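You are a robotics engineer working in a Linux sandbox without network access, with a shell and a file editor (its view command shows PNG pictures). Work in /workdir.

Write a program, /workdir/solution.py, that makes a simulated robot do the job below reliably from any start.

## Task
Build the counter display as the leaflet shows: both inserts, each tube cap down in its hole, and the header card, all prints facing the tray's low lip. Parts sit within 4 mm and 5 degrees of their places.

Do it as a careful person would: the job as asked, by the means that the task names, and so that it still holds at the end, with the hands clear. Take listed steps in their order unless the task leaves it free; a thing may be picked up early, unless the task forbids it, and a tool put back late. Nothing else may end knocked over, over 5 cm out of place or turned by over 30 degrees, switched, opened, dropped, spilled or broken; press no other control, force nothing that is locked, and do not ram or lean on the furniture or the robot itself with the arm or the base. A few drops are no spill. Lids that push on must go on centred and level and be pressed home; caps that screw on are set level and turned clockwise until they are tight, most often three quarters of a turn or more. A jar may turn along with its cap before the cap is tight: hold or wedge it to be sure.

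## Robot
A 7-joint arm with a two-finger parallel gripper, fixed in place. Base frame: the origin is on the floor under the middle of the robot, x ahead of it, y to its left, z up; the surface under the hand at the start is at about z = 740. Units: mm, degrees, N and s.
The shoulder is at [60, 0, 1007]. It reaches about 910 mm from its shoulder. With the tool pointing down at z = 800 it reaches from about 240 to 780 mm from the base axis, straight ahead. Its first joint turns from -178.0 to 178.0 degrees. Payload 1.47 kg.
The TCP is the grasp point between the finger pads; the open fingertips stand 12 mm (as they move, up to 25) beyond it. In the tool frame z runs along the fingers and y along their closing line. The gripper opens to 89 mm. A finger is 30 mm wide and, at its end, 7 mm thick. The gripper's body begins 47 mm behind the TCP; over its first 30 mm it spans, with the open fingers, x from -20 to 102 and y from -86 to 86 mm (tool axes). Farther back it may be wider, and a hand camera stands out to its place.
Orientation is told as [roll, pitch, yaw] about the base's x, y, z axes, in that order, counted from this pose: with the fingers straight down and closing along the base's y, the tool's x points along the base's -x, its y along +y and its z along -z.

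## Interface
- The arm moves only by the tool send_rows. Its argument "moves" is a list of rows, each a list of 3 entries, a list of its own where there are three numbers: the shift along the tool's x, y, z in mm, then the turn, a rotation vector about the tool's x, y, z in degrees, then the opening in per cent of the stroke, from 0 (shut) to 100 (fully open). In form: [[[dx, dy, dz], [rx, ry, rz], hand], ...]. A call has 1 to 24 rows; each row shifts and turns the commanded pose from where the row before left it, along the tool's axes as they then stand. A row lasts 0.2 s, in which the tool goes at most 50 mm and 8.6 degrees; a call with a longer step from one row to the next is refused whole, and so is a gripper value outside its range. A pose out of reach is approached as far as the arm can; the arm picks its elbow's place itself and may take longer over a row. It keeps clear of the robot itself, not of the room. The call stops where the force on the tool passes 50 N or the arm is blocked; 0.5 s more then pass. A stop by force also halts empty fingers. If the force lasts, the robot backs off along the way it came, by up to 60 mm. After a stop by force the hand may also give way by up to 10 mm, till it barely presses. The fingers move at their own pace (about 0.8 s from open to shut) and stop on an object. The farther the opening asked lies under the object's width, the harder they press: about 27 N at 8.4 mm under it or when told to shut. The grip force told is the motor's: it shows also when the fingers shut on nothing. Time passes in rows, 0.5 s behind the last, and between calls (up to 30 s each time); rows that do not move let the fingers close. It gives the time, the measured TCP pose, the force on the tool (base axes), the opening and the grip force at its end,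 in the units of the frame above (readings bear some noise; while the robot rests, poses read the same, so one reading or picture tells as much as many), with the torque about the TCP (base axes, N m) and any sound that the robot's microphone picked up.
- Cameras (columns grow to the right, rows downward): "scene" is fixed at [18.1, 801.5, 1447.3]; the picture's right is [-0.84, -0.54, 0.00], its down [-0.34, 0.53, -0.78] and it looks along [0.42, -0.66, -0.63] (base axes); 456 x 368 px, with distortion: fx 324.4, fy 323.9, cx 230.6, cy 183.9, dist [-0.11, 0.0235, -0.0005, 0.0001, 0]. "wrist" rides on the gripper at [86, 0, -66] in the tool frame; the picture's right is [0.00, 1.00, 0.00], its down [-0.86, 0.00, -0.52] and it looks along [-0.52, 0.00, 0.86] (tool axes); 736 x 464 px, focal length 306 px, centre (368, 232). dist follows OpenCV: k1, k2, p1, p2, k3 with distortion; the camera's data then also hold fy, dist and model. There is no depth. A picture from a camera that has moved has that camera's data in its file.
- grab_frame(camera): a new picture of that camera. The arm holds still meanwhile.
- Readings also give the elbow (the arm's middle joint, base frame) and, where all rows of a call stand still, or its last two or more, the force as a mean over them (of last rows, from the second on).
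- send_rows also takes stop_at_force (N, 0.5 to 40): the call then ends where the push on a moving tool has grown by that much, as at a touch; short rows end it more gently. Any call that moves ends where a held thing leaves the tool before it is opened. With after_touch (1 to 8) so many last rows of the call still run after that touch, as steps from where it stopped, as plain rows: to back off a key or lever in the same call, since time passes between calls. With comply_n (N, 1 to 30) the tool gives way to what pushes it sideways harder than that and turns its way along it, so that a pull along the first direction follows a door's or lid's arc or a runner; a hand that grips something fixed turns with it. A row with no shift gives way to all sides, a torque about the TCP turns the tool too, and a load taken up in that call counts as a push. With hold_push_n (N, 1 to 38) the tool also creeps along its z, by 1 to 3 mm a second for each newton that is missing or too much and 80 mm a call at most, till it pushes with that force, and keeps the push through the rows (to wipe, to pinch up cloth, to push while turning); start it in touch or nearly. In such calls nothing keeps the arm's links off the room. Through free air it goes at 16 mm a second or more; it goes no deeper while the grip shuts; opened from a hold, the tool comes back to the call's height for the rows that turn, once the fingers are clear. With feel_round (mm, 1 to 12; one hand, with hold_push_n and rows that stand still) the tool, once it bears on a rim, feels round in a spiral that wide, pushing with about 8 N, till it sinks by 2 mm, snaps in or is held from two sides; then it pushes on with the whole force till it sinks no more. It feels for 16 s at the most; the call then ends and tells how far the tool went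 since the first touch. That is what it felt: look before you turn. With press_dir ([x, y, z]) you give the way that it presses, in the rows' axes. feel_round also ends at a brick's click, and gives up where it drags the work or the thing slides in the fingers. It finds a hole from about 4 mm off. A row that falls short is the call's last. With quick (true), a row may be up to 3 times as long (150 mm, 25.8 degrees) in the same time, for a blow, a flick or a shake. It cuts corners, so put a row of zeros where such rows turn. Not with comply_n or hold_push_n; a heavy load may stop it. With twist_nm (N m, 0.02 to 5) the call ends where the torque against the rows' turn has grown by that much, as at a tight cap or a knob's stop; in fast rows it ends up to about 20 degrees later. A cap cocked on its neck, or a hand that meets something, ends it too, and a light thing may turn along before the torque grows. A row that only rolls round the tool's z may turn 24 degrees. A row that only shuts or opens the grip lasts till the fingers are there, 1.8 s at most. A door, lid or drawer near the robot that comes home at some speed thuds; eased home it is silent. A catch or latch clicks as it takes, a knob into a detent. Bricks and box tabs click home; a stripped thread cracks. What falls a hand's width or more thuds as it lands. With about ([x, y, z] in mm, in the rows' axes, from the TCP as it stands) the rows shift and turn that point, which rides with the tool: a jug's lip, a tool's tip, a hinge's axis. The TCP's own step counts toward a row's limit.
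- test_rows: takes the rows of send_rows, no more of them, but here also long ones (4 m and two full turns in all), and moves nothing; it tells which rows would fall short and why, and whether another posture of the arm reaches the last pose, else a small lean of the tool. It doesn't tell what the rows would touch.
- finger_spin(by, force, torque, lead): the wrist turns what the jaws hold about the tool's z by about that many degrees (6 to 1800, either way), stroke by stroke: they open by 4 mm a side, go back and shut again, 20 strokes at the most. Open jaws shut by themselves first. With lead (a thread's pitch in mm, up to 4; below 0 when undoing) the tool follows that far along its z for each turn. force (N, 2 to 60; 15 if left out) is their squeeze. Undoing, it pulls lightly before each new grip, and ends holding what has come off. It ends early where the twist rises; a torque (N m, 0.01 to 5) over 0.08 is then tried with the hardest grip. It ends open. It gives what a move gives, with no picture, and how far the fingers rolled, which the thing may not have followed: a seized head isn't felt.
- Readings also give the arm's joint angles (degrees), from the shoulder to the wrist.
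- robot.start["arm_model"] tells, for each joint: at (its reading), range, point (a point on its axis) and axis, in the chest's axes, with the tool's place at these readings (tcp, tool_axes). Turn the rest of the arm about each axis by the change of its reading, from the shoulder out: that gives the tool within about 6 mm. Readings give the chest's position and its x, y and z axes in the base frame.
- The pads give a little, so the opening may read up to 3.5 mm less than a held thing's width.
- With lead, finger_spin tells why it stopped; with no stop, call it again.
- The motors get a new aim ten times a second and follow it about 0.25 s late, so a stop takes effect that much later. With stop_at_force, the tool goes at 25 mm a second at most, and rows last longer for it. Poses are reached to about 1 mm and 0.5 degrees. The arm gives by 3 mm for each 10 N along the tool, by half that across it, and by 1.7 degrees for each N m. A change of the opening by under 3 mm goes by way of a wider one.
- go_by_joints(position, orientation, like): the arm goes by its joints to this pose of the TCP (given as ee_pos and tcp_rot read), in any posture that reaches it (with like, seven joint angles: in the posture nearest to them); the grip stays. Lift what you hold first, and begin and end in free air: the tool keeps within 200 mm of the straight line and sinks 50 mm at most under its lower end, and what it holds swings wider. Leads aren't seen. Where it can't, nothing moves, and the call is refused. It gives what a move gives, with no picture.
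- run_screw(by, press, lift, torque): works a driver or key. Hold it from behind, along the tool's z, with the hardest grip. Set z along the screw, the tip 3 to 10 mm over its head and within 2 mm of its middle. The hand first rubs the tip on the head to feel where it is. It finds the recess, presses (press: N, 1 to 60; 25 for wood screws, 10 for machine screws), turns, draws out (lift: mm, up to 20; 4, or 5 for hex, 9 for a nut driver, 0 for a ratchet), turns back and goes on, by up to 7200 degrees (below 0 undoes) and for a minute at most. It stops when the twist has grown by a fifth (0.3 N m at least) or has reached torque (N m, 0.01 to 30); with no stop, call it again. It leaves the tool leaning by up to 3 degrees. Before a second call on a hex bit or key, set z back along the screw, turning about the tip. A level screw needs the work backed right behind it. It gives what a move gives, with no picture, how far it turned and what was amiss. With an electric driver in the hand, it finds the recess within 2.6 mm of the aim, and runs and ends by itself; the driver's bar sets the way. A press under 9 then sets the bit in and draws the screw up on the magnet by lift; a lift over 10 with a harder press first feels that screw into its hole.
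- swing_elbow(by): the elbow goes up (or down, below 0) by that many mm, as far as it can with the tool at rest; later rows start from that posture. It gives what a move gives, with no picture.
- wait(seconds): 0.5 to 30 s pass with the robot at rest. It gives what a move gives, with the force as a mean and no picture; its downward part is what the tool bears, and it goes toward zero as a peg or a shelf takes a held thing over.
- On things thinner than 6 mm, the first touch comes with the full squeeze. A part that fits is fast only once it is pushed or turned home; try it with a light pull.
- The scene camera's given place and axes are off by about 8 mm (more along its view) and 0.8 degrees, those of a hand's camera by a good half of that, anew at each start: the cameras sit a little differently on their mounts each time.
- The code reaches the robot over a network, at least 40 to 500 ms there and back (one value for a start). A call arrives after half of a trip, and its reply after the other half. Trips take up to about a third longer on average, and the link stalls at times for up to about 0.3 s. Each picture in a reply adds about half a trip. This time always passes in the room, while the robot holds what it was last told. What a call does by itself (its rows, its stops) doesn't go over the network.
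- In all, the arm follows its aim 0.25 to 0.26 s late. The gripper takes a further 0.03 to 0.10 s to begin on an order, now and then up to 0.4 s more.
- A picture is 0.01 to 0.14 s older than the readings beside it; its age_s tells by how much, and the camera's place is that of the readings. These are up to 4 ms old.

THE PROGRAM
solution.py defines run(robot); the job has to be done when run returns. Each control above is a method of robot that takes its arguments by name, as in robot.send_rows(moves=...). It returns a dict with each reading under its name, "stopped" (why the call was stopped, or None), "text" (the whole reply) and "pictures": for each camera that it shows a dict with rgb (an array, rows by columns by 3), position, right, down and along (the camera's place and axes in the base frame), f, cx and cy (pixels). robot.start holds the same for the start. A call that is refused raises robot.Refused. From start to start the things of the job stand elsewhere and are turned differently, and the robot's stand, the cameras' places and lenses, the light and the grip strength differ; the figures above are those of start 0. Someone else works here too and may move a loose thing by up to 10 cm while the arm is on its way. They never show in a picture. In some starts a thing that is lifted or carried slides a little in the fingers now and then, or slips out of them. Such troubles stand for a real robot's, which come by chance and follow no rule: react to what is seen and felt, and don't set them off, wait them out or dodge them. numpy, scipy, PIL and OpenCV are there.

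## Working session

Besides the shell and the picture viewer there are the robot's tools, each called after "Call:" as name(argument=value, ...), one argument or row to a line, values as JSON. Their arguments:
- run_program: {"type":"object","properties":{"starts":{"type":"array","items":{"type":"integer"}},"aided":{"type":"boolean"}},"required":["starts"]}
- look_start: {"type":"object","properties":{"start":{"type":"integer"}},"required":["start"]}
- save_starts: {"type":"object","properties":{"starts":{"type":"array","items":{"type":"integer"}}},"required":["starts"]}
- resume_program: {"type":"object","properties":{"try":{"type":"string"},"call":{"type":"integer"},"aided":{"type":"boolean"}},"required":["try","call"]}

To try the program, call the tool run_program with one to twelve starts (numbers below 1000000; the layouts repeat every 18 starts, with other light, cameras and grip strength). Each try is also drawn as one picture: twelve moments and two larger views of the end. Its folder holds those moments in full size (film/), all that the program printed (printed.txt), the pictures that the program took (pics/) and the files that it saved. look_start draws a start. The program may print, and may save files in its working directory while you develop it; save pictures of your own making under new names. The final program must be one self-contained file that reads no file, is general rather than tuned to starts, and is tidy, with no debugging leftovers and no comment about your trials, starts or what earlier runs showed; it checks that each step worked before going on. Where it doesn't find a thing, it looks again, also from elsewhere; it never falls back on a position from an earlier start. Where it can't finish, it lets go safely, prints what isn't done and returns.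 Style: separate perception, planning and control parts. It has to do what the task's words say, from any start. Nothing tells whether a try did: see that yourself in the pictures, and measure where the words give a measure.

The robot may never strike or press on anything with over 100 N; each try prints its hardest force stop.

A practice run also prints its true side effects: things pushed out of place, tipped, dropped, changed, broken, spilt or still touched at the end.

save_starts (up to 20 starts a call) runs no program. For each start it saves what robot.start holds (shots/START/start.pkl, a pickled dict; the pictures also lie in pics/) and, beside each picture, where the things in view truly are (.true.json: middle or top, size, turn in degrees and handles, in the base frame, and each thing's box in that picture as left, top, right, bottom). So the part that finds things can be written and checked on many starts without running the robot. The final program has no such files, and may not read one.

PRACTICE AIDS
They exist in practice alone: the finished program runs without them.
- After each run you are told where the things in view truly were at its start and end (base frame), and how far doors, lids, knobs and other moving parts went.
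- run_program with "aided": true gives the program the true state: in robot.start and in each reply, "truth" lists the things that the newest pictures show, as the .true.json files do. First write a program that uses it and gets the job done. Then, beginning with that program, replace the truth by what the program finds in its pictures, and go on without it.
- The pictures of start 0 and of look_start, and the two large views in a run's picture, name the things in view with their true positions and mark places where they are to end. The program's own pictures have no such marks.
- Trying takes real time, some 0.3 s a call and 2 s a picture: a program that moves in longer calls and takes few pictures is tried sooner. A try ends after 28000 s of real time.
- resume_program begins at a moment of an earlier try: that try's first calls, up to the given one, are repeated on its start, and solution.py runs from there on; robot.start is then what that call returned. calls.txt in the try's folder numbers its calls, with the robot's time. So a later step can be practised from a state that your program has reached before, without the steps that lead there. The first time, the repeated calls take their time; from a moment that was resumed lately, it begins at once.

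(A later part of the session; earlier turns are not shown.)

View /workdir/view/a.png

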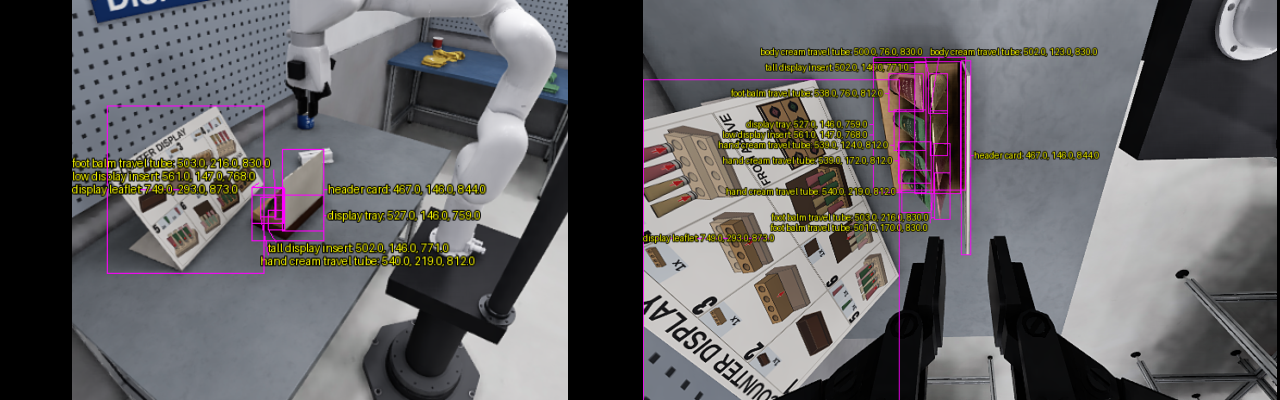

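```bash
cd /workdir && ls && ls runs dev dev/src && wc -l dev/src/*.py && cat dev/mk.sh && cat dev/src/a_head.py dev/src/b_parts.py
```

```text
dev
pics
runs
shots
solution.py
start0
view
dev:
arm2.py
base.py
cal005.pkl
col.py
col2.py
crop.py
debug.py
fk0.py
geo.py
kin.py
leaf.py
leaf2.py
lg.sh
meas.py
mk.sh
mont.py
pt.py
sheet.py
show.py
src
src_v0
t.py
t1.py
t2.py
t3.py
t5.py
t6.py
t7.py
t8.py

dev/src:
a_head.py
b_parts.py
c_see.py
d_stock.py
e_plan.py
f_control.py
g_job.py

runs:
002_start1
003_start0
004_start0
005_start0
005_start16
005_start5
006_start0
007_start0
008_start0
009_start19
009_start20
009_start21
009_start22
009_start24
009_start25
009_start26
009_start27
009_start28
010_start18
010_start23
010_start29
010_start30
010_start31
010_start32
010_start33
010_start34
010_start35
011_start0
012_start0
013_start0
014_start0
015_start0
016_start0
017_start0
018_start0
019_start0
   95 dev/src/a_head.py
  217 dev/src/b_parts.py
  367 dev/src/c_see.py
   77 dev/src/d_stock.py
  510 dev/src/e_plan.py
  120 dev/src/f_control.py
  436 dev/src/g_job.py
 1822 total
#!/bin/sh
# mk.sh | mk.sh final | mk.sh resume RUNDIR K [END]
cd /workdir; cat dev/src/*.py > solution.py; [ "$1" = final ] || cat dev/debug.py >> solution.py
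if [ "$1" = resume ]; then echo "RESUME='/workdir/runs/$2/state$3.pk'; RESUME_END=${4:-11}" >> solution.py; grep "=== FILL $3 " runs/$2/log.txt; fi
python3 -m py_compile solution.py; python3 -m pyflakes solution.py 2>/dev/null | head; rm -rf __pycache__
"""Builds the counter display: two inserts, eight tubes and the header card go into the tray.

Units are millimetres, degrees and newtons. Poses are 4 x 4 matrices in the base frame.
"""
import collections
import copy
import itertools
from dataclasses import dataclass, field, replace

import cv2
import numpy as np
from scipy.sparse.csgraph import dijkstra
from scipy.spatial.transform import Rotation


# ======================================================================================
# Geometry
# ======================================================================================

UP = np.array([0.0, 0, 1])


def frame(at=(0, 0, 0), yaw=0.0, pitch=0.0, roll=0.0):
    """The pose at a point, rolled about x, then pitched about y, then turned about z."""
    pose = np.eye(4)
    pose[:3, :3] = Rotation.from_euler("xyz", [roll, pitch, yaw], degrees=True).as_matrix()
    pose[:3, 3] = at
    return pose


def twisted(twist):
    """The pose of a shift and a rotation vector."""
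    pose = np.eye(4)
    pose[:3, :3] = Rotation.from_rotvec(twist[3:6], degrees=True).as_matrix()
    pose[:3, 3] = twist[:3]
    return pose


def twist_between(start, end):
    """The shift and the rotation vector that lead from one pose to another, in the first one's axes."""
    step = inverse(start) @ end
    return np.r_[step[:3, 3], Rotation.from_matrix(step[:3, :3]).as_rotvec(degrees=True)]


def apart(one, other):
    """The distance and the angle between two poses."""
    twist = twist_between(one, other)
    return np.linalg.norm(twist[:3]), np.linalg.norm(twist[3:])


def shifted(pose, shift):
    moved = pose.copy()
    moved[:3, 3] += shift
    return moved


def raised(pose, height):
    return shifted(pose, (0, 0, height))


def inverse(pose):
    return np.linalg.inv(pose)


def placed(poses, points):
    """Points given in the axes of one pose, or of a stack of poses, in the base frame."""
    return points @ np.swapaxes(poses[..., :3, :3], -1, -2) + poses[..., None, :3, 3]


def heading(pose):
    """The azimuth of a pose's x axis."""
    return np.degrees(np.arctan2(pose[1, 0], pose[0, 0]))


def wrapped(angle):
    return (angle + 180) % 360 - 180


def unit(vectors):
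    return vectors / np.maximum(np.linalg.norm(vectors, axis=-1, keepdims=True), 1e-9)


def lattice(xs, ys, zs):
    return np.array(list(itertools.product(xs, ys, zs)), float)


def circle(radius, centre, count=24):
    angles = np.linspace(0, 2 * np.pi, count, endpoint=False)
    return np.c_[np.cos(angles), np.sin(angles), 0 * angles] * radius + centre


def ramp(values, low, high):
    return np.clip((values - low) / (high - low), 0, 1)


# ======================================================================================
# The parts and the leaflet's plan
# ======================================================================================
# A part's origin is the middle of its underside, z is up and the print faces -y.
# The underside of a tube is its cap.

TABLE_HEIGHT = 740.0
TRAY_FLOOR, TRAY_RIM = 4.0, 38.0
WELL_FRONT, WELL_BACK, SLOT_MIDDLE = -60.4, 53.7, 58.7
INSERT_LENGTH, INSERT_WIDTH = 189.0, 55.0
INSERT_HEIGHTS = {"tall insert": 54.0, "low insert": 32.0}
INSERT_PLACES = {"tall insert": WELL_BACK - 28.4, "low insert": WELL_FRONT + 29.2}
HOLE_PITCH, HOLE_RADIUS, HOLE_DEPTH = 47.0, 13.4, 18.0
HOLE_XS = HOLE_PITCH * np.array([-1.5, -0.5, 0.5, 1.5])
TUBE_LENGTH, CRIMP_WIDTH, CAP_RADIUS, CAP_HEIGHT = 100.0, 38.0, 12.0, 17.5
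CARD_WIDTH, CARD_HEIGHT, CARD_THICKNESS, CARD_FOOT = 189.0, 200.0, 2.8, 8.0
TUBE_ROWS = {"tall insert": ("cream", "cream", "pink", "pink"), "low insert": ("pink", "green", "green", "green")}


@dataclass
class Patch:
    """Points that show a colour, or any other colour, to a camera on the side that they face."""
    colour: str
    points: np.ndarray
    shown: bool = True
    facing: tuple = None


@dataclass
class Rim:
    """Points on the border of a coloured surface, with the directions out of it and in which it faces.

    In pictures the colour ends there, or gives way to a "darker" or "paler" one.
    """
    colour: str
    points: np.ndarray
    outward: np.ndarray
    facing: np.ndarray
    beyond: str = "darker"


@dataclass
class Shape:
    """What a part looks like and which room it takes.

    pieces:  the corners of the convex pieces that make up the part; colour fills its outline
    boxes:   (pose, half size) of boxes that cover it
    rests:   for each way in which it rests on the table, its pose there and the patches that it
             shows; the first patch lies over the middle and looks the same at any heading
    sure:    the share of its edges that a close view must show for it to be there
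    """
    pieces: list
    colour: str
    boxes: list
    rests: dict
    rims: list = field(default_factory=list)
    headings: tuple = (-180, 180, 6)
    grain: float = 8.0
    sure: float = 0.65

    def __post_init__(self):
        self.corners = np.vstack(self.pieces)
        self.middle = (self.corners.min(0) + self.corners.max(0)) / 2


def box(xs, ys, zs, pose=np.eye(4)):
    low, high = np.array([xs, ys, zs], float).T
    return pose @ frame((low + high) / 2), (high - low) / 2


def both(half):
    return (-half, half)


def tray_shape():
    side = [(-63.5, 0), (63.5, 0), (63.5, TRAY_RIM), (24, TRAY_RIM), (-63.5, 20)]
    around = np.r_[lattice(both(110), (-45, 0, 45), [25]), lattice((-75, -25, 25, 75), both(75), [25])]
    patches = [Patch("brown", lattice([0], [0], (5, 15))),
               Patch("brown", lattice((-92, -45, 45, 92), (-56, 0, 56), [15])),
               Patch("brown", around, shown=False)]
    boxes = [box(both(99), both(63.5), (0, 20)), box(both(99), (WELL_BACK, 63.5), (0, TRAY_RIM)),
             box((-99, -96), (-30, 63.5), (0, TRAY_RIM)), box((96, 99), (-30, 63.5), (0, TRAY_RIM))]
    corners = np.array([(x, y, z) for x in both(99) for y, z in side], float)
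    return Shape([corners], "brown", boxes, {"upright": (np.eye(4), patches)}, headings=(-90, 90, 6))


def insert_shape(height):
    xs, ys = both(INSERT_LENGTH / 2), both(INSERT_WIDTH / 2)
    spokes = circle(1, (0, 0, 0), 32)
    rims = [Rim("tan", HOLE_RADIUS * spokes + (x, 0, height), -spokes, UP) for x in HOLE_XS]
    for sign in both(1):
        rims += [Rim("tan", lattice(np.linspace(-92, 92, 47), [sign * ys[1]], [height]), (0, sign, 0), UP),
                 Rim("tan", lattice([sign * xs[1]], np.linspace(-25, 25, 13), [height]), (sign, 0, 0), UP)]
    around = np.r_[lattice(both(103), (-15, 15), [height]), lattice((-70, 0, 70), both(36), [height])]
    patches = [Patch("tan", lattice([0], [0], [height])),
               Patch("tan", np.r_[lattice((-88, -47, 0, 47, 88), (-21, 21), [height]), lattice(both(47), [0], [height])]),
               Patch("bright tan", lattice(HOLE_XS, both(5), [height]), shown=False),
               Patch("bright tan", around, shown=False)]
    return Shape([lattice(xs, ys, (0, height))], "tan", [box(xs, ys, (0, height))], {"upright": (np.eye(4), patches)},
                 rims, headings=(-90, 90, 5), grain=6.0)


def tube_section(height):
    """Half the width and half the thickness of a tube at a height."""
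    return np.array([np.interp(height, (CAP_HEIGHT, 93), (CAP_RADIUS, half)) for half in (CRIMP_WIDTH / 2, 0.8)])


def tube_shape(colour):
    sections = [circle(1, (0, 0, z), 32) * (*tube_section(z), 1) for z in (0, CAP_HEIGHT, 36, 55, 74, 93, TUBE_LENGTH)]
    face = lambda xs, zs: np.array([(x, -0.8 * tube_section(z)[1], z) for x in xs for z in zs])
    body = np.r_[face(both(6), (30, 45)), face(both(9), (60, 75))]
    beside = np.r_[lattice(both(20), [0], (10, 40)), lattice(both(25), [0], (70, 95)), lattice(both(8), [0], [109])]
    lying = [Patch(colour + " print", lattice([0], (-3, 3), [50])), Patch(colour + " print", body),
             Patch(colour, np.r_[face((-12, 0, 12), [90]), face(both(5), [24])]),
             Patch("white", face((-5, 0, 5), (5, 11))), Patch("table", beside),
             Patch(colour, face([0], (-8, 7)), shown=False)]
    standing = [Patch(colour + " print", lattice([0], [0], (30, 55, 80))), Patch(colour + " print", body * (1, 0, 1)),
                Patch(colour, lattice((-12, 0, 12), [0], [88])),
                Patch(colour, np.r_[lattice([0], both(20), (25, 55)), lattice(both(10), both(12), [95])], shown=False)]
    print_up = frame((0, 0, 8), roll=-98) @ frame((0, 0, -TUBE_LENGTH / 2))
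    rests = {"lying": (print_up, lying), "upright": (np.eye(4), standing)}
    boxes = [box(both(15.5), both(12.5), (0, 55)), box(both(CRIMP_WIDTH / 2), both(7.5), (55, TUBE_LENGTH))]
    spokes = circle(1, (0, 0, 0), 32)
    rims = [Rim("coloured", sections[1], -UP, spokes, "paler"), Rim("cap", sections[0], -UP, spokes)]
    return Shape([np.r_[pair] for pair in zip(sections, sections[1:])], "part", boxes, rests, rims,
                 headings=(-180, 180, 10), grain=5.0, sure=0.5)


def card_shape():
    xs, ys, front = both(CARD_WIDTH / 2), both(CARD_THICKNESS / 2), (0, -1, 0)
    patches = [Patch("card", lattice([0], [0], (55, 90)), facing=front),
               Patch("card", lattice((-84, -40, 40, 84), [0], (55, 90)), facing=front),
               Patch("card", lattice(both(80), [0], (10, 25)), facing=front),
               Patch("card", lattice(both(106), [0], (20, 60, 100)), shown=False, facing=front),
               Patch("pale", lattice(np.linspace(-80, 80, 7), [-3], (160, 188)), facing=front),
               Patch("white", lattice((-48, -16, 16, 48), [-16], [12]))]
    rims = [Rim("board", lattice(np.linspace(-90, 90, 16), [y], [CARD_HEIGHT]), (0, np.sign(y), 0), UP) for y in ys]
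    for x in xs:
        end, across = (np.sign(x), 0, 0), np.linspace(-0.6, 0.6, 4)
        rims += [*[Rim("board", lattice([x], [y], np.arange(10, CARD_HEIGHT, 8)), (0, np.sign(y), 0), end) for y in ys],
                 Rim("board", lattice([x], across, [0]), -UP, end),
                 Rim("board", lattice([x], across, [CARD_HEIGHT]), UP, end, "paler")]
    return Shape([lattice(xs, ys, (0, CARD_HEIGHT))], "print", [box(xs, ys, (0, CARD_HEIGHT))],
                 {"upright": (frame((0, 0, CARD_FOOT), roll=2), patches)}, rims, headings=(-180, 180, 5), sure=0.3)


def block_shape():
    xs, ys = both(60), both(35)
    return Shape([lattice(xs, ys, (0, 34))], "white", [box(xs, ys, (0, 34))], {})


def obstacle_shape():
    return Shape([lattice(both(40), both(40), (0, 60))], "part", [box(both(40), both(40), (0, 60))], {})


def leaflet_shape():
    slant = frame(roll=-27)
    sheet = lambda xs, zs: placed(slant, lattice(xs, [0], zs))
    patches = [Patch("table", lattice([0], [-14], [0])),
               Patch("paper", sheet(np.linspace(-195, 195, 9), [9])),
               Patch("paper", sheet(both(198), (40, 80, 120))),
               Patch("coloured", sheet((35, 50, 65, 130, 150, 170), (42, 58))),
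               Patch("table", lattice(np.linspace(-195, 195, 7), [-14], [0])),
               *[Patch("table", sheet([x], (3, 12, 21, 30))) for x in both(226)]]
    return Shape([sheet(both(210), (0, 297))], "paper", [box(both(210), (0, 60), (0, 297), slant)],
                 {"upright": (np.eye(4), patches)}, headings=(-135, -45, 3), grain=10.0)


def tin_shape():
    patches = [Patch("blue", lattice([0], [0], (15, 35))), Patch("blue", circle(22, (0, 0, 20), 8)),
               Patch("blue", circle(55, (0, 0, 5), 8), shown=False)]
    corners = np.r_[circle(35, (0, 0, 0)), circle(35, (0, 0, 110))]
    return Shape([corners], "part", [box(both(40), both(40), (0, 120))], {"upright": (np.eye(4), patches)},
                 headings=(0, 1, 1))


SHAPES = {"tray": tray_shape(), "card": card_shape(), "block": block_shape(), "leaflet": leaflet_shape(),
          "tin": tin_shape(), "obstacle": obstacle_shape(),
          **{name: insert_shape(height) for name, height in INSERT_HEIGHTS.items()},
          **{colour + " tube": tube_shape(colour) for colour in ("cream", "pink", "green")}}


@dataclass(eq=False)
class Thing:
    """A part in the room. rest is how it lies on the table, or "held", or "built" once in the display."""
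    kind: str
    pose: np.ndarray
    rest: str = "upright"

    @property
    def shape(self):
        return SHAPES[self.kind]

    @property
    def middle(self):
        return placed(self.pose, self.shape.middle[None])[0]

    @property
    def is_tube(self):
        return self.kind.endswith("tube")

    def at(self, pose, rest=None):
        return Thing(self.kind, pose, rest or self.rest)


def block_of(card):
    """The slotted block in which a card stands."""
    level = frame((*card.pose[:2, 3], card.pose[2, 3] - CARD_FOOT), heading(card.pose))
    return Thing("block", level)


def solids(things):
    """The boxes that cover some things: poses that map into each box's axes, and half sizes."""
    boxes = [(inverse(thing.pose @ pose), half) for thing in things for pose, half in thing.shape.boxes]
    return np.reshape([pose for pose, _ in boxes], (-1, 4, 4)), np.reshape([half for _, half in boxes], (-1, 3))
```

```bash
cd /workdir && cat dev/src/c_see.py dev/src/d_stock.py
```

```text
# ======================================================================================
# Perception
# ======================================================================================

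# How far a fit may move a thing: shifts along, then turns about, its level axes or those of the fingers.
ON_TABLE = np.array([30, 30, 0, 0, 0, 15.0])
LEANING = np.array([30, 30, 0, 3, 0, 15.0])
ANY_WAY = np.array([30, 30, 30, 15, 15, 15.0])
BETWEEN_PADS = np.array([10, 1, 10, 1, 10, 0.5])
DANGLING = np.array([5, 0.2, 0.15, 2, 1.2, 0])
HANGING = np.array([5, 0.15, 0.5, 2, 3, 0.1])
NESTED = np.array([1, 1, 0, 0, 0, 0.5])
MOUNT_SPREAD = np.array([6, 6, 12, 0.8, 0.8, 0.8])


def colour_maps(rgb, grey):
    """For each named colour, how well each pixel shows it (0 to 1), judged against the table's grey."""
    red, green, blue = np.moveaxis(np.log((rgb + 6) / (grey + 6)), -1, 0)
    hue = np.degrees(np.arctan2(blue - green, red - green))
    strength, light = np.hypot(blue - green, red - green), green

    def tint(low, high, least):
        return ramp(hue, low - 4, low + 4) * ramp(hue, high + 4, high - 4) * ramp(strength, 0.7 * least, 1.3 * least)

    plain = ramp(strength, 0.14, 0.08)
    maps = {"plain": plain * ramp(light, -1.2, -0.9), "coloured": 1 - plain,
            "white": plain * ramp(light, 0.15, 0.3), "cap": ramp(strength, 0.34, 0.24) * ramp(light, -0.9, -0.6),
            "table": plain * ramp(light, 0.38, 0.24) * ramp(light, -1.2, -0.9),
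            "paper": ramp(strength, 0.2, 0.14) * ramp(light, 0.1, 0.24),
            "pale": ramp(strength, 0.3, 0.22) * ramp(light, 0.05, 0.25),
            "brown": tint(-56, -15, 0.17) * ramp(light, -0.1, -0.3),
            "card": tint(-62, -20, 0.09) * ramp(light, 0.2, 0.0),
            "tan": tint(-74, -46, 0.24),
            "pink": tint(-22, 30, 0.13), "green": tint(-170, -98, 0.13), "blue": tint(105, 165, 0.3),
            "cream": tint(-92, -44, 0.09),
            "board": tint(-95, -35, 0.1) * ramp(strength, 0.36, 0.28) * ramp(light, -0.7, -0.5),
            "black": ramp(light, -0.8, -1.0) * ramp(strength, 0.3, 0.2)}
    maps["bright tan"] = maps["tan"] * ramp(light, -0.2, 0.0)
    maps["part"] = np.maximum(maps["coloured"], maps["white"])
    maps["print"] = np.maximum(maps["card"], maps["pale"])
    maps.update({"cream print": np.maximum(maps["cream"], maps["brown"]), "pink print": maps["pink"],
                 "green print": maps["green"]})
    return {name: (255 * values).astype(np.uint8) for name, values in maps.items()}


class View:
    """One picture of the wrist camera, taken at a pose of the tool."""

    def __init__(self, picture, tool, eye):
        self.eye, self.given = eye, tool @ eye.given
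        self.focal, self.centre = picture["f"], np.array([picture["cx"], picture["cy"]]) - 0.5
        self.rgb = cv2.GaussianBlur(np.asarray(picture["rgb"], np.float32), (0, 0), 0.6)
        self.maps = colour_maps(cv2.GaussianBlur(self.rgb, (0, 0), 0.7), self._table_grey())
        self.open = ~self._hand()

    @property
    def pose(self):
        return self.given @ self.eye.mount

    def project(self, points, pose=None):
        """The pixels of some points; those that are not in front of the lens fall far outside."""
        pose = self.pose if pose is None else pose
        seen = (points - pose[:3, 3]) @ pose[:3, :3]
        ahead = seen[..., 2:] > 15
        return np.where(ahead, seen[..., :2] / np.where(ahead, seen[..., 2:], 1) * self.focal + self.centre, -1e4)

    def lookup(self, image, pixels):
        """The values of an image at the nearest pixels, zero outside it."""
        height, width = image.shape[:2]
        column, row = np.moveaxis(np.rint(pixels).astype(int), -1, 0)
        inside = (column > 1) & (column < width - 2) & (row > 1) & (row < height - 2)
        return image[row * inside, column * inside] * inside

    def colours(self, pixels):
        return cv2.remap(self.rgb, pixels.astype(np.float32), None, cv2.INTER_LINEAR, borderMode=cv2.BORDER_REPLICATE)

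    def hides(self, things, points):
        """Which points lie behind or in any of the things."""
        into, half = solids(things)
        start, end = placed(into, self.pose[None, :3, 3]), placed(into, points)
        along = end - start + 1e-9
        low, high = (-half[:, None] - start) / along, (half[:, None] - start) / along
        enters, leaves = np.minimum(low, high).max(-1), np.maximum(low, high).min(-1)
        return ((enters < leaves) & (enters < 0.995) & (leaves > 0)).any(0)

    def cover(self, thing):
        """Takes a thing's outline out of the part of the picture that is looked at."""
        corners = thing.shape.corners
        spokes = np.linspace(corners, corners.mean(0), 12).reshape(-1, 3)
        pixels = self.project(placed(thing.pose, spokes))
        pixels = pixels[pixels[:, 0] > -1e4]
        if len(pixels) > 2:
            mask = np.zeros(self.open.shape, np.uint8)
            cv2.fillConvexPoly(mask, cv2.convexHull(pixels.astype(np.int32)), 1)
            self.open = self.open & (cv2.dilate(mask, np.ones((5, 5), np.uint8)) == 0)

    def _table_grey(self):
        """The table's colour in this picture: the commonest one near the last known."""
        pixels = self.project(lattice(range(400, 780, 6), range(-330, 560, 6), [self.eye.table]))
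        pixels = pixels[self.lookup(np.ones(self.rgb.shape[:2], bool), pixels)]
        if len(pixels) > 150:
            seen = np.log(self.colours(pixels[:, None])[:, 0] + 6)
            seen = seen[seen[:, 1] > np.log(55)]
            grey = np.median(seen, 0) if self.eye.grey is None else np.log(self.eye.grey + 6)
            for spread in (0.14, 0.08, 0.06):
                off = seen - grey
                alike = seen[(np.ptp(off, axis=1) < spread) & (np.abs(off[:, 1]) < 0.3)]
                if len(alike) > 60:
                    grey = np.median(alike, 0)
            if self.eye.grey is None:
                self.eye.grey = np.exp(grey) - 6
            return (np.exp(grey) - 6).astype(np.float32)
        return np.float32([120, 120, 120] if self.eye.grey is None else self.eye.grey)

    def _hand(self):
        black = (self.maps["black"] > 128).astype(np.uint8)
        black[:int(self.centre[1]) + 25] = 0
        black = cv2.morphologyEx(black, cv2.MORPH_OPEN, np.ones((7, 7), np.uint8))
        black = cv2.morphologyEx(black, cv2.MORPH_CLOSE, np.ones((9, 9), np.uint8))
        return cv2.dilate(black, np.ones((9, 9), np.uint8)) > 0


@dataclass
class Edges:
    """Points of a thing, in its own axes, with the edges found for them in one view."""
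    view: View
    points: np.ndarray
    normals: np.ndarray
    pixels: np.ndarray
    sought: int

    def misfit(self, pose, camera=None):
        return ((self.view.project(placed(pose, self.points), camera) - self.pixels) * self.normals).sum(1)


def silhouette(view, thing):
    """Points along a thing's outline in a view, with the outward normals there."""
    points, normals, hulls = [], [], []
    for corners in thing.shape.pieces:
        pixels = view.project(placed(thing.pose, corners))
        if pixels.min() <= -1e4:
            return np.zeros((0, 3)), np.zeros((0, 2))
        first = cv2.convexHull(pixels.astype(np.float32), returnPoints=False)[:, 0]
        second = np.roll(first, -1)
        sides = pixels[second] - pixels[first]
        outward = unit(sides[:, ::-1] * (1, -1))
        outward *= np.sign((outward * (pixels[first] - pixels[first].mean(0))).sum(1, keepdims=True))
        ends = np.r_[0, np.cumsum(np.minimum(np.linalg.norm(sides, axis=1), 300))]
        side, share = np.divmod(np.interp(np.arange(1, ends[-1], 3), ends, np.arange(len(ends))), 1)
        side = side.astype(int)
        points.append(corners[first[side]] + share[:, None] * (corners[second[side]] - corners[first[side]]))
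        normals.append(outward[side])
        hulls.append((outward, (outward * pixels[first]).sum(1)))
    points, normals = np.vstack(points), np.vstack(normals)
    pixels = view.project(placed(thing.pose, points))
    outer = np.all([(pixels @ outward.T - levels).max(1) > -0.15 for outward, levels in hulls], axis=0)
    return points[outer], normals[outer]


def rim_line(view, thing, rim):
    """The points of a rim that face the camera, with the normals that lead away from its colour."""
    pixels, ahead, outside = (view.project(placed(thing.pose, rim.points + step))
                              for step in (0, np.cross(rim.outward, rim.facing), rim.outward))
    normals = unit((ahead - pixels)[:, ::-1] * (1, -1))
    normals *= np.sign(((outside - pixels) * normals).sum(1, keepdims=True))
    seen = ((placed(inverse(thing.pose), view.pose[None, :3, 3]) - rim.points) * rim.facing).sum(1) > 0
    return rim.points[seen], normals[seen]


def find_edges(view, thing, line, colour, reach, blockers, beyond=None):
    """Seeks, along each normal of a line, the strongest step from a colour to another, or to a darker or paler one."""
    points, normals = line
    world = placed(thing.pose, points)
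    pixels = view.project(world)
    free = view.lookup(view.open, pixels) & ~view.hides(blockers, world)
    points, normals, pixels = points[free], normals[free], pixels[free]
    if not len(points):
        return Edges(view, points, normals, pixels, 0)
    offsets = np.arange(-reach, reach + 0.01, 0.25)
    along = lambda extra: pixels[:, None] + normals[:, None] * (offsets[None, :, None] + extra)
    step = np.linalg.norm(view.colours(along(0.9)) - view.colours(along(-0.9)), axis=-1)
    inner, outer = (view.lookup(view.maps[colour], along(extra)).astype(int) for extra in (-2.2, 2.2))
    ends = outer < inner - 80
    if beyond == "darker":
        ends |= view.colours(along(2.2)).sum(-1) < 0.82 * view.colours(along(-2.2)).sum(-1)
    elif beyond == "paler":
        ends |= view.colours(along(2.2)).min(-1) > 1.18 * view.colours(along(-2.2)).min(-1)
    peak = (step >= np.roll(step, 1, 1)) & (step >= np.roll(step, -1, 1)) & (np.abs(offsets) < reach)
    merit = step * (peak & ends & (inner > 110) & view.lookup(view.open, along(2.2))) * (1 - 0.3 * np.abs(offsets) / reach)
    best, rows = merit.argmax(1).clip(1, len(offsets) - 2), np.arange(len(points))
    before, here, after = (step[rows, best + k] for k in (-1, 0, 1))
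    offset = offsets[best] + 0.125 * (after - before) / np.maximum(2 * here - before - after, 1e-3)
    found = merit[rows, best] > 9
    return Edges(view, points[found], normals[found], (pixels + normals * offset[:, None])[found], len(points))


def edges_of(view, thing, reach, blockers):
    """The edges of a thing in a view. Those that lie in shadow or against a like colour are left out."""
    shape, facing = thing.shape, -unit(view.pose[:3, 3] - thing.middle) @ thing.pose[:3, 1]
    (points, normals), rims = silhouette(view, thing), shape.rims
    wanted = np.full(len(points), thing.rest in shape.rests)
    if thing.kind == "card":
        wanted[:] = facing > 0.2
        rims = rims if abs(facing) < 0.06 else []
        blockers = [*blockers, block_of(thing)] if thing.rest == "upright" else blockers
    elif thing.is_tube:
        dangling = thing.rest == "held" and abs(facing) < 0.2
        wanted = (thing.rest == "lying") | ((points[:, 2] > CAP_HEIGHT) & (not dangling))
        rims = rims if dangling else rims[:1]
    lines = [((points[wanted], normals[wanted]), shape.colour, None)]
    lines += [(rim_line(view, thing, rim), rim.colour, rim.beyond) for rim in rims]
    return [find_edges(view, thing, line, colour, reach, blockers, beyond) for line, colour, beyond in lines if len(line[0])]


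def adjusted(misfit, values, spread, scale):
    """The values, expected within a spread around zero, that make the misfits small; outliers count for little."""
    errors = misfit(values)
    slopes = np.stack([(misfit(values + 0.01 * step) - errors) / 0.01 for step in np.eye(len(values))], axis=1)
    change = np.zeros(len(values))
    for _ in range(8):
        weighted = slopes.T / (1 + ((errors + slopes @ change) / scale) ** 2)
        change = -np.linalg.solve(weighted @ slopes + np.diag(spread ** -2.0), weighted @ errors + values / spread ** 2)
    return values + change


def support(pairs):
    """The share of the sought edges that were found where their things' poses put them."""
    fitting = sum((np.abs(edges.misfit(thing.pose)) < 1).sum() for thing, edges in pairs)
    return fitting / max(20, sum(edges.sought for _, edges in pairs))


def nudged(thing, twist, pivot=None):
    """A thing's pose after a twist in the axes of a pivot, by default the level ones at its origin."""
    pivot = frame(thing.pose[:3, 3], heading(thing.pose)) if pivot is None else pivot
    return pivot @ twisted(twist) @ inverse(pivot) @ thing.pose


class Eye:
    """Finds things in views. Learns how the camera really sits on the hand and how high the table is."""

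    def __init__(self, picture, tool):
        camera = frame(picture["position"])
        camera[:3, :3] = Rotation.from_matrix(np.transpose([picture["right"], picture["down"], picture["along"]])).as_matrix()
        self.given, self.mount = inverse(tool) @ camera, np.eye(4)
        self.table = TABLE_HEIGHT
        self.grey = None

    def resting(self, kind, rest, x, y, yaw):
        return Thing(kind, frame((x, y, self.table), yaw) @ SHAPES[kind].rests[rest][0], rest)

    @staticmethod
    def likeness(views, patches, poses):
        """For each pose, how well the views show the patches (0 to 1); unseen patches count for little."""
        total = np.zeros(len(poses))
        for patch in patches:
            world = placed(poses, patch.points)
            shown, seen = np.zeros(world.shape[:2]), np.zeros(world.shape[:2])
            for view in views:
                pixels = view.project(world)
                weight = view.lookup(view.open, pixels).astype(float)
                if patch.facing is not None:
                    sight = unit(view.pose[:3, 3] - world)
                    weight *= ramp((sight * (poses[:, :3, :3] @ patch.facing)[:, None]).sum(-1), 0.08, 0.3)
                shown += weight * view.lookup(view.maps[patch.colour], pixels) / 255
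                seen += weight
            share = (shown if patch.shown else seen - shown) / np.maximum(seen, 1e-6)
            trust = np.minimum(seen, 1)
            total += np.log(0.02 + 0.98 * ((share * trust).sum(1) + 0.1) / (trust.sum(1) + 0.3))
        return np.exp(total / len(patches))

    def shows(self, views, thing):
        """How well the views show a thing at its pose; a tube may lie on either face."""
        poses = [thing.pose, thing.pose @ frame(yaw=180)] if thing.is_tube else [thing.pose]
        return self.likeness(views, thing.shape.rests[thing.rest][1], np.array(poses)).max()

    def misses(self, view, thing, others):
        """Whether a view shows the whole place of a thing that rests on the table, and the thing is not there."""
        if thing.rest not in thing.shape.rests:
            return False
        points = placed(thing.pose, thing.shape.rests[thing.rest][1][1].points)
        sight = view.pose[:3, 3] - thing.middle
        if np.linalg.norm(sight) > 520 or unit(sight) @ (-thing.pose[:3, 1] if thing.kind == "card" else (0, 0, 1)) < 0.45:
            return False
        clear = view.lookup(view.open, view.project(points)) & ~view.hides(others, points)
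        return clear.all() and self.shows([view], thing) < 0.35

    def search(self, views, kind, rest, area, count=1):
        """The likeliest places of a kind of thing in an area (x range, y range), as (likeness, thing)."""
        shape = SHAPES[kind]
        lie, patches = shape.rests[rest]
        yaws = np.arange(*shape.headings, dtype=float)

        def rated(places, used):
            poses = np.tile(np.eye(4), (len(places), 1, 1))
            poses[:, :3, :3] = Rotation.from_euler("z", places[:, 2:], degrees=True).as_matrix()
            poses[:, :2, 3], poses[:, 2, 3] = places[:, :2], self.table
            return np.concatenate([self.likeness(views, used, part @ lie)
                                   for part in np.array_split(poses, len(poses) // 20000 + 1)])

        spots = lattice(np.arange(*area[0], shape.grain), np.arange(*area[1], shape.grain), [-90])
        spots = spots[rated(spots, patches[:1]) > 0.4]
        places = np.c_[np.repeat(spots[:, :2], len(yaws), 0), np.tile(yaws, len(spots))]
        if len(places):
            places = places[rated(places, patches[1:2]) > 0.5]
        if not len(places):
            return []
        scores, found = rated(places, patches), []
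        around = lattice(*[np.linspace(-0.7, 0.7, 5)] * 3) * (shape.grain, shape.grain, shape.headings[2])
        while len(found) < count and scores.max() > 0.3:
            near = places[scores.argmax()] + around
            fine = rated(near, patches)
            best = near[fine >= fine.max() - 0.01].mean(0)
            found.append((fine.max(), self.resting(kind, rest, *best)))
            local = placed(inverse(frame((*best[:2], 0), best[2])), places)[:, :2]
            scores[(np.abs(local) < np.abs(placed(lie, shape.corners)[:, :2]).max(0) + 12).all(1)] = 0
        return sorted(found, key=lambda entry: -entry[0])

    def fit(self, views, thing, freedom=ON_TABLE, blockers=(), reaches=(7, 4, 2, 2), pivot=None):
        """Moves a thing till its edges lie on those in the views.

        Gives the moved thing and the share of its visible edges that were found there.
        """
        axes = np.eye(6)[freedom > 0]
        values, moved = np.zeros(len(axes)), thing
        for reach in reaches:
            edges = [found for view in views for found in edges_of(view, moved, reach, blockers)]

            def misfit(trial):
                pose = nudged(thing, trial @ axes, pivot)
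                return np.concatenate([[]] + [found.misfit(pose) for found in edges])

            values = adjusted(misfit, values, axes @ freedom, max(0.5, reach / 4))
            moved = thing.at(nudged(thing, values @ axes, pivot))
        return moved, support([(moved, found) for found in edges])

    def best_fit(self, view, thing, freedom, starts, blockers=(), pivot=None):
        """The best of the fits that begin at some twists away from a thing's pose."""
        return max((self.fit([view], thing.at(nudged(thing, np.array(start, float), pivot)), freedom, blockers,
                             (12, 7, 4, 2, 2), pivot) for start in starts), key=lambda fitted: fitted[1])

    def calibrate(self, views, things, blockers=(), reaches=(6, 4, 2, 2)):
        """Fits the camera's mount and the places of some things on the table to the views, all at once.

        Gives the share of their visible edges that were found.
        """
        spread = np.r_[MOUNT_SPREAD, np.tile(ON_TABLE[[0, 1, 5]], len(things))]

        def posed(trial):
            return [nudged(thing, np.r_[x, y, 0, 0, 0, yaw]) for thing, (x, y, yaw) in zip(things, trial[6:].reshape(-1, 3))]

        for reach in reaches:
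            pairs = [(thing, found) for thing in things for view in views
                     for found in edges_of(view, thing, reach, [other for other in blockers if other is not thing])]

            def misfit(trial):
                cameras = {view: view.given @ twisted(trial) for view in views}
                poses = dict(zip(things, posed(trial)))
                return np.concatenate([found.misfit(poses[thing], cameras[found.view]) for thing, found in pairs])

            start = np.r_[twist_between(np.eye(4), self.mount), np.zeros(3 * len(things))]
            values = adjusted(misfit, start, spread, max(0.5, reach / 4))
            for thing, pose in zip(things, posed(values)):
                thing.pose = pose
            self.mount = twisted(values)
        return support(pairs)


WORK_AREA = ((200, 1050), (-560, 780))
LIKELY, SUPPORTED = 0.62, 0.3
PARTS = collections.Counter(["card", "tray", *INSERT_HEIGHTS, *[colour + " tube" for row in TUBE_ROWS.values() for colour in row]])


def area_around(point, radius):
    return [(value - radius, value + radius) for value in point[:2]]


def masked(views, things):
    """Copies of some views in which the things are not looked at."""
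    copies = [copy.copy(view) for view in views]
    for view, thing in itertools.product(copies, things):
        view.cover(thing)
    return copies


def standing_freedom(thing):
    return LEANING if thing.kind == "card" else ON_TABLE


def variants(thing):
    """The poses that a thing's colours don't tell apart."""
    return [thing, thing.at(thing.pose @ frame(yaw=180))] if thing.kind == "tray" else [thing]


def facing_print(eye, views, tube):
    """The tube, turned over about its axis if its dark label is on the other side."""
    label, brightness = lattice((-6, 0, 6), [0], (45, 55, 65)), []
    plain = lattice((-9, 0, 9), [0], [90])
    for view in views:
        side = unit(view.pose[:3, 3] - tube.middle) @ tube.pose[:3, 1]
        spots = [view.project(placed(tube.pose, points + (0, np.sign(side) * depth, 0)))
                 for points, depth in ((label, 6), (plain, 2))]
        if abs(side) > 0.5 and all(view.lookup(view.open, pixels).all() for pixels in spots):
            dark, light = (np.percentile(view.colours(pixels[:, None]).sum(-1), 30) for pixels in spots)
            brightness.append(np.sign(side) * (dark / light - 0.72))
    return tube if np.sum(brightness) >= 0 else tube.at(tube.pose @ frame(yaw=180))


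def sightings(eye, views, kind, area, others, count=1):
    """Up to count things of a kind that rest on the table in an area, best first; others are known and not sought."""
    views = masked(views, [other for other in others if other.kind in ("leaflet", "card") or other.rest == "held"])
    rated = []
    for rest in SHAPES[kind].rests:
        for likeness, rough in eye.search(views, kind, rest, area, count + 3):
            for variant in variants(rough) if likeness > LIKELY else []:
                thing, share = eye.fit(views, variant, standing_freedom(variant), [other for other in others if other.kind != "block"])
                likeness = eye.shows(views, thing)
                if likeness > LIKELY and share > SUPPORTED:
                    rated.append((likeness * share, thing))
    found = []
    for _, thing in sorted(rated, key=lambda entry: -entry[0]):
        if len(found) < count and all(np.linalg.norm(thing.middle - other.middle) > 22 for other in found + others):
            found.append(facing_print(eye, views, thing) if thing.is_tube else thing)
    return found


def stock_of(eye, views):
    """Finds everything on the table in the first views, and the camera's mount with it."""

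    def roughly(kind, seen, count=1, rest="upright"):
        return [thing for likeness, thing in eye.search(seen, kind, rest, WORK_AREA, count) if likeness > LIKELY]

    tall = roughly("leaflet", views) + roughly("card", views)
    clear = masked(views, tall)
    flat = roughly("tray", clear) + roughly("tall insert", clear, 2)
    tubes = [tube for kind, count in PARTS.items() if "lying" in SHAPES[kind].rests
             for tube in roughly(kind, masked(clear, flat), count, "lying")]
    if tubes:
        eye.calibrate(clear, tubes, reaches=(12, 9, 6, 4, 2))
    things = roughly("leaflet", views) + roughly("tin", views)
    for kind, count in PARTS.items():
        things += sightings(eye, views, kind, WORK_AREA, things, count)
    return things + [block_of(thing) for thing in things if thing.kind == "card"]
```

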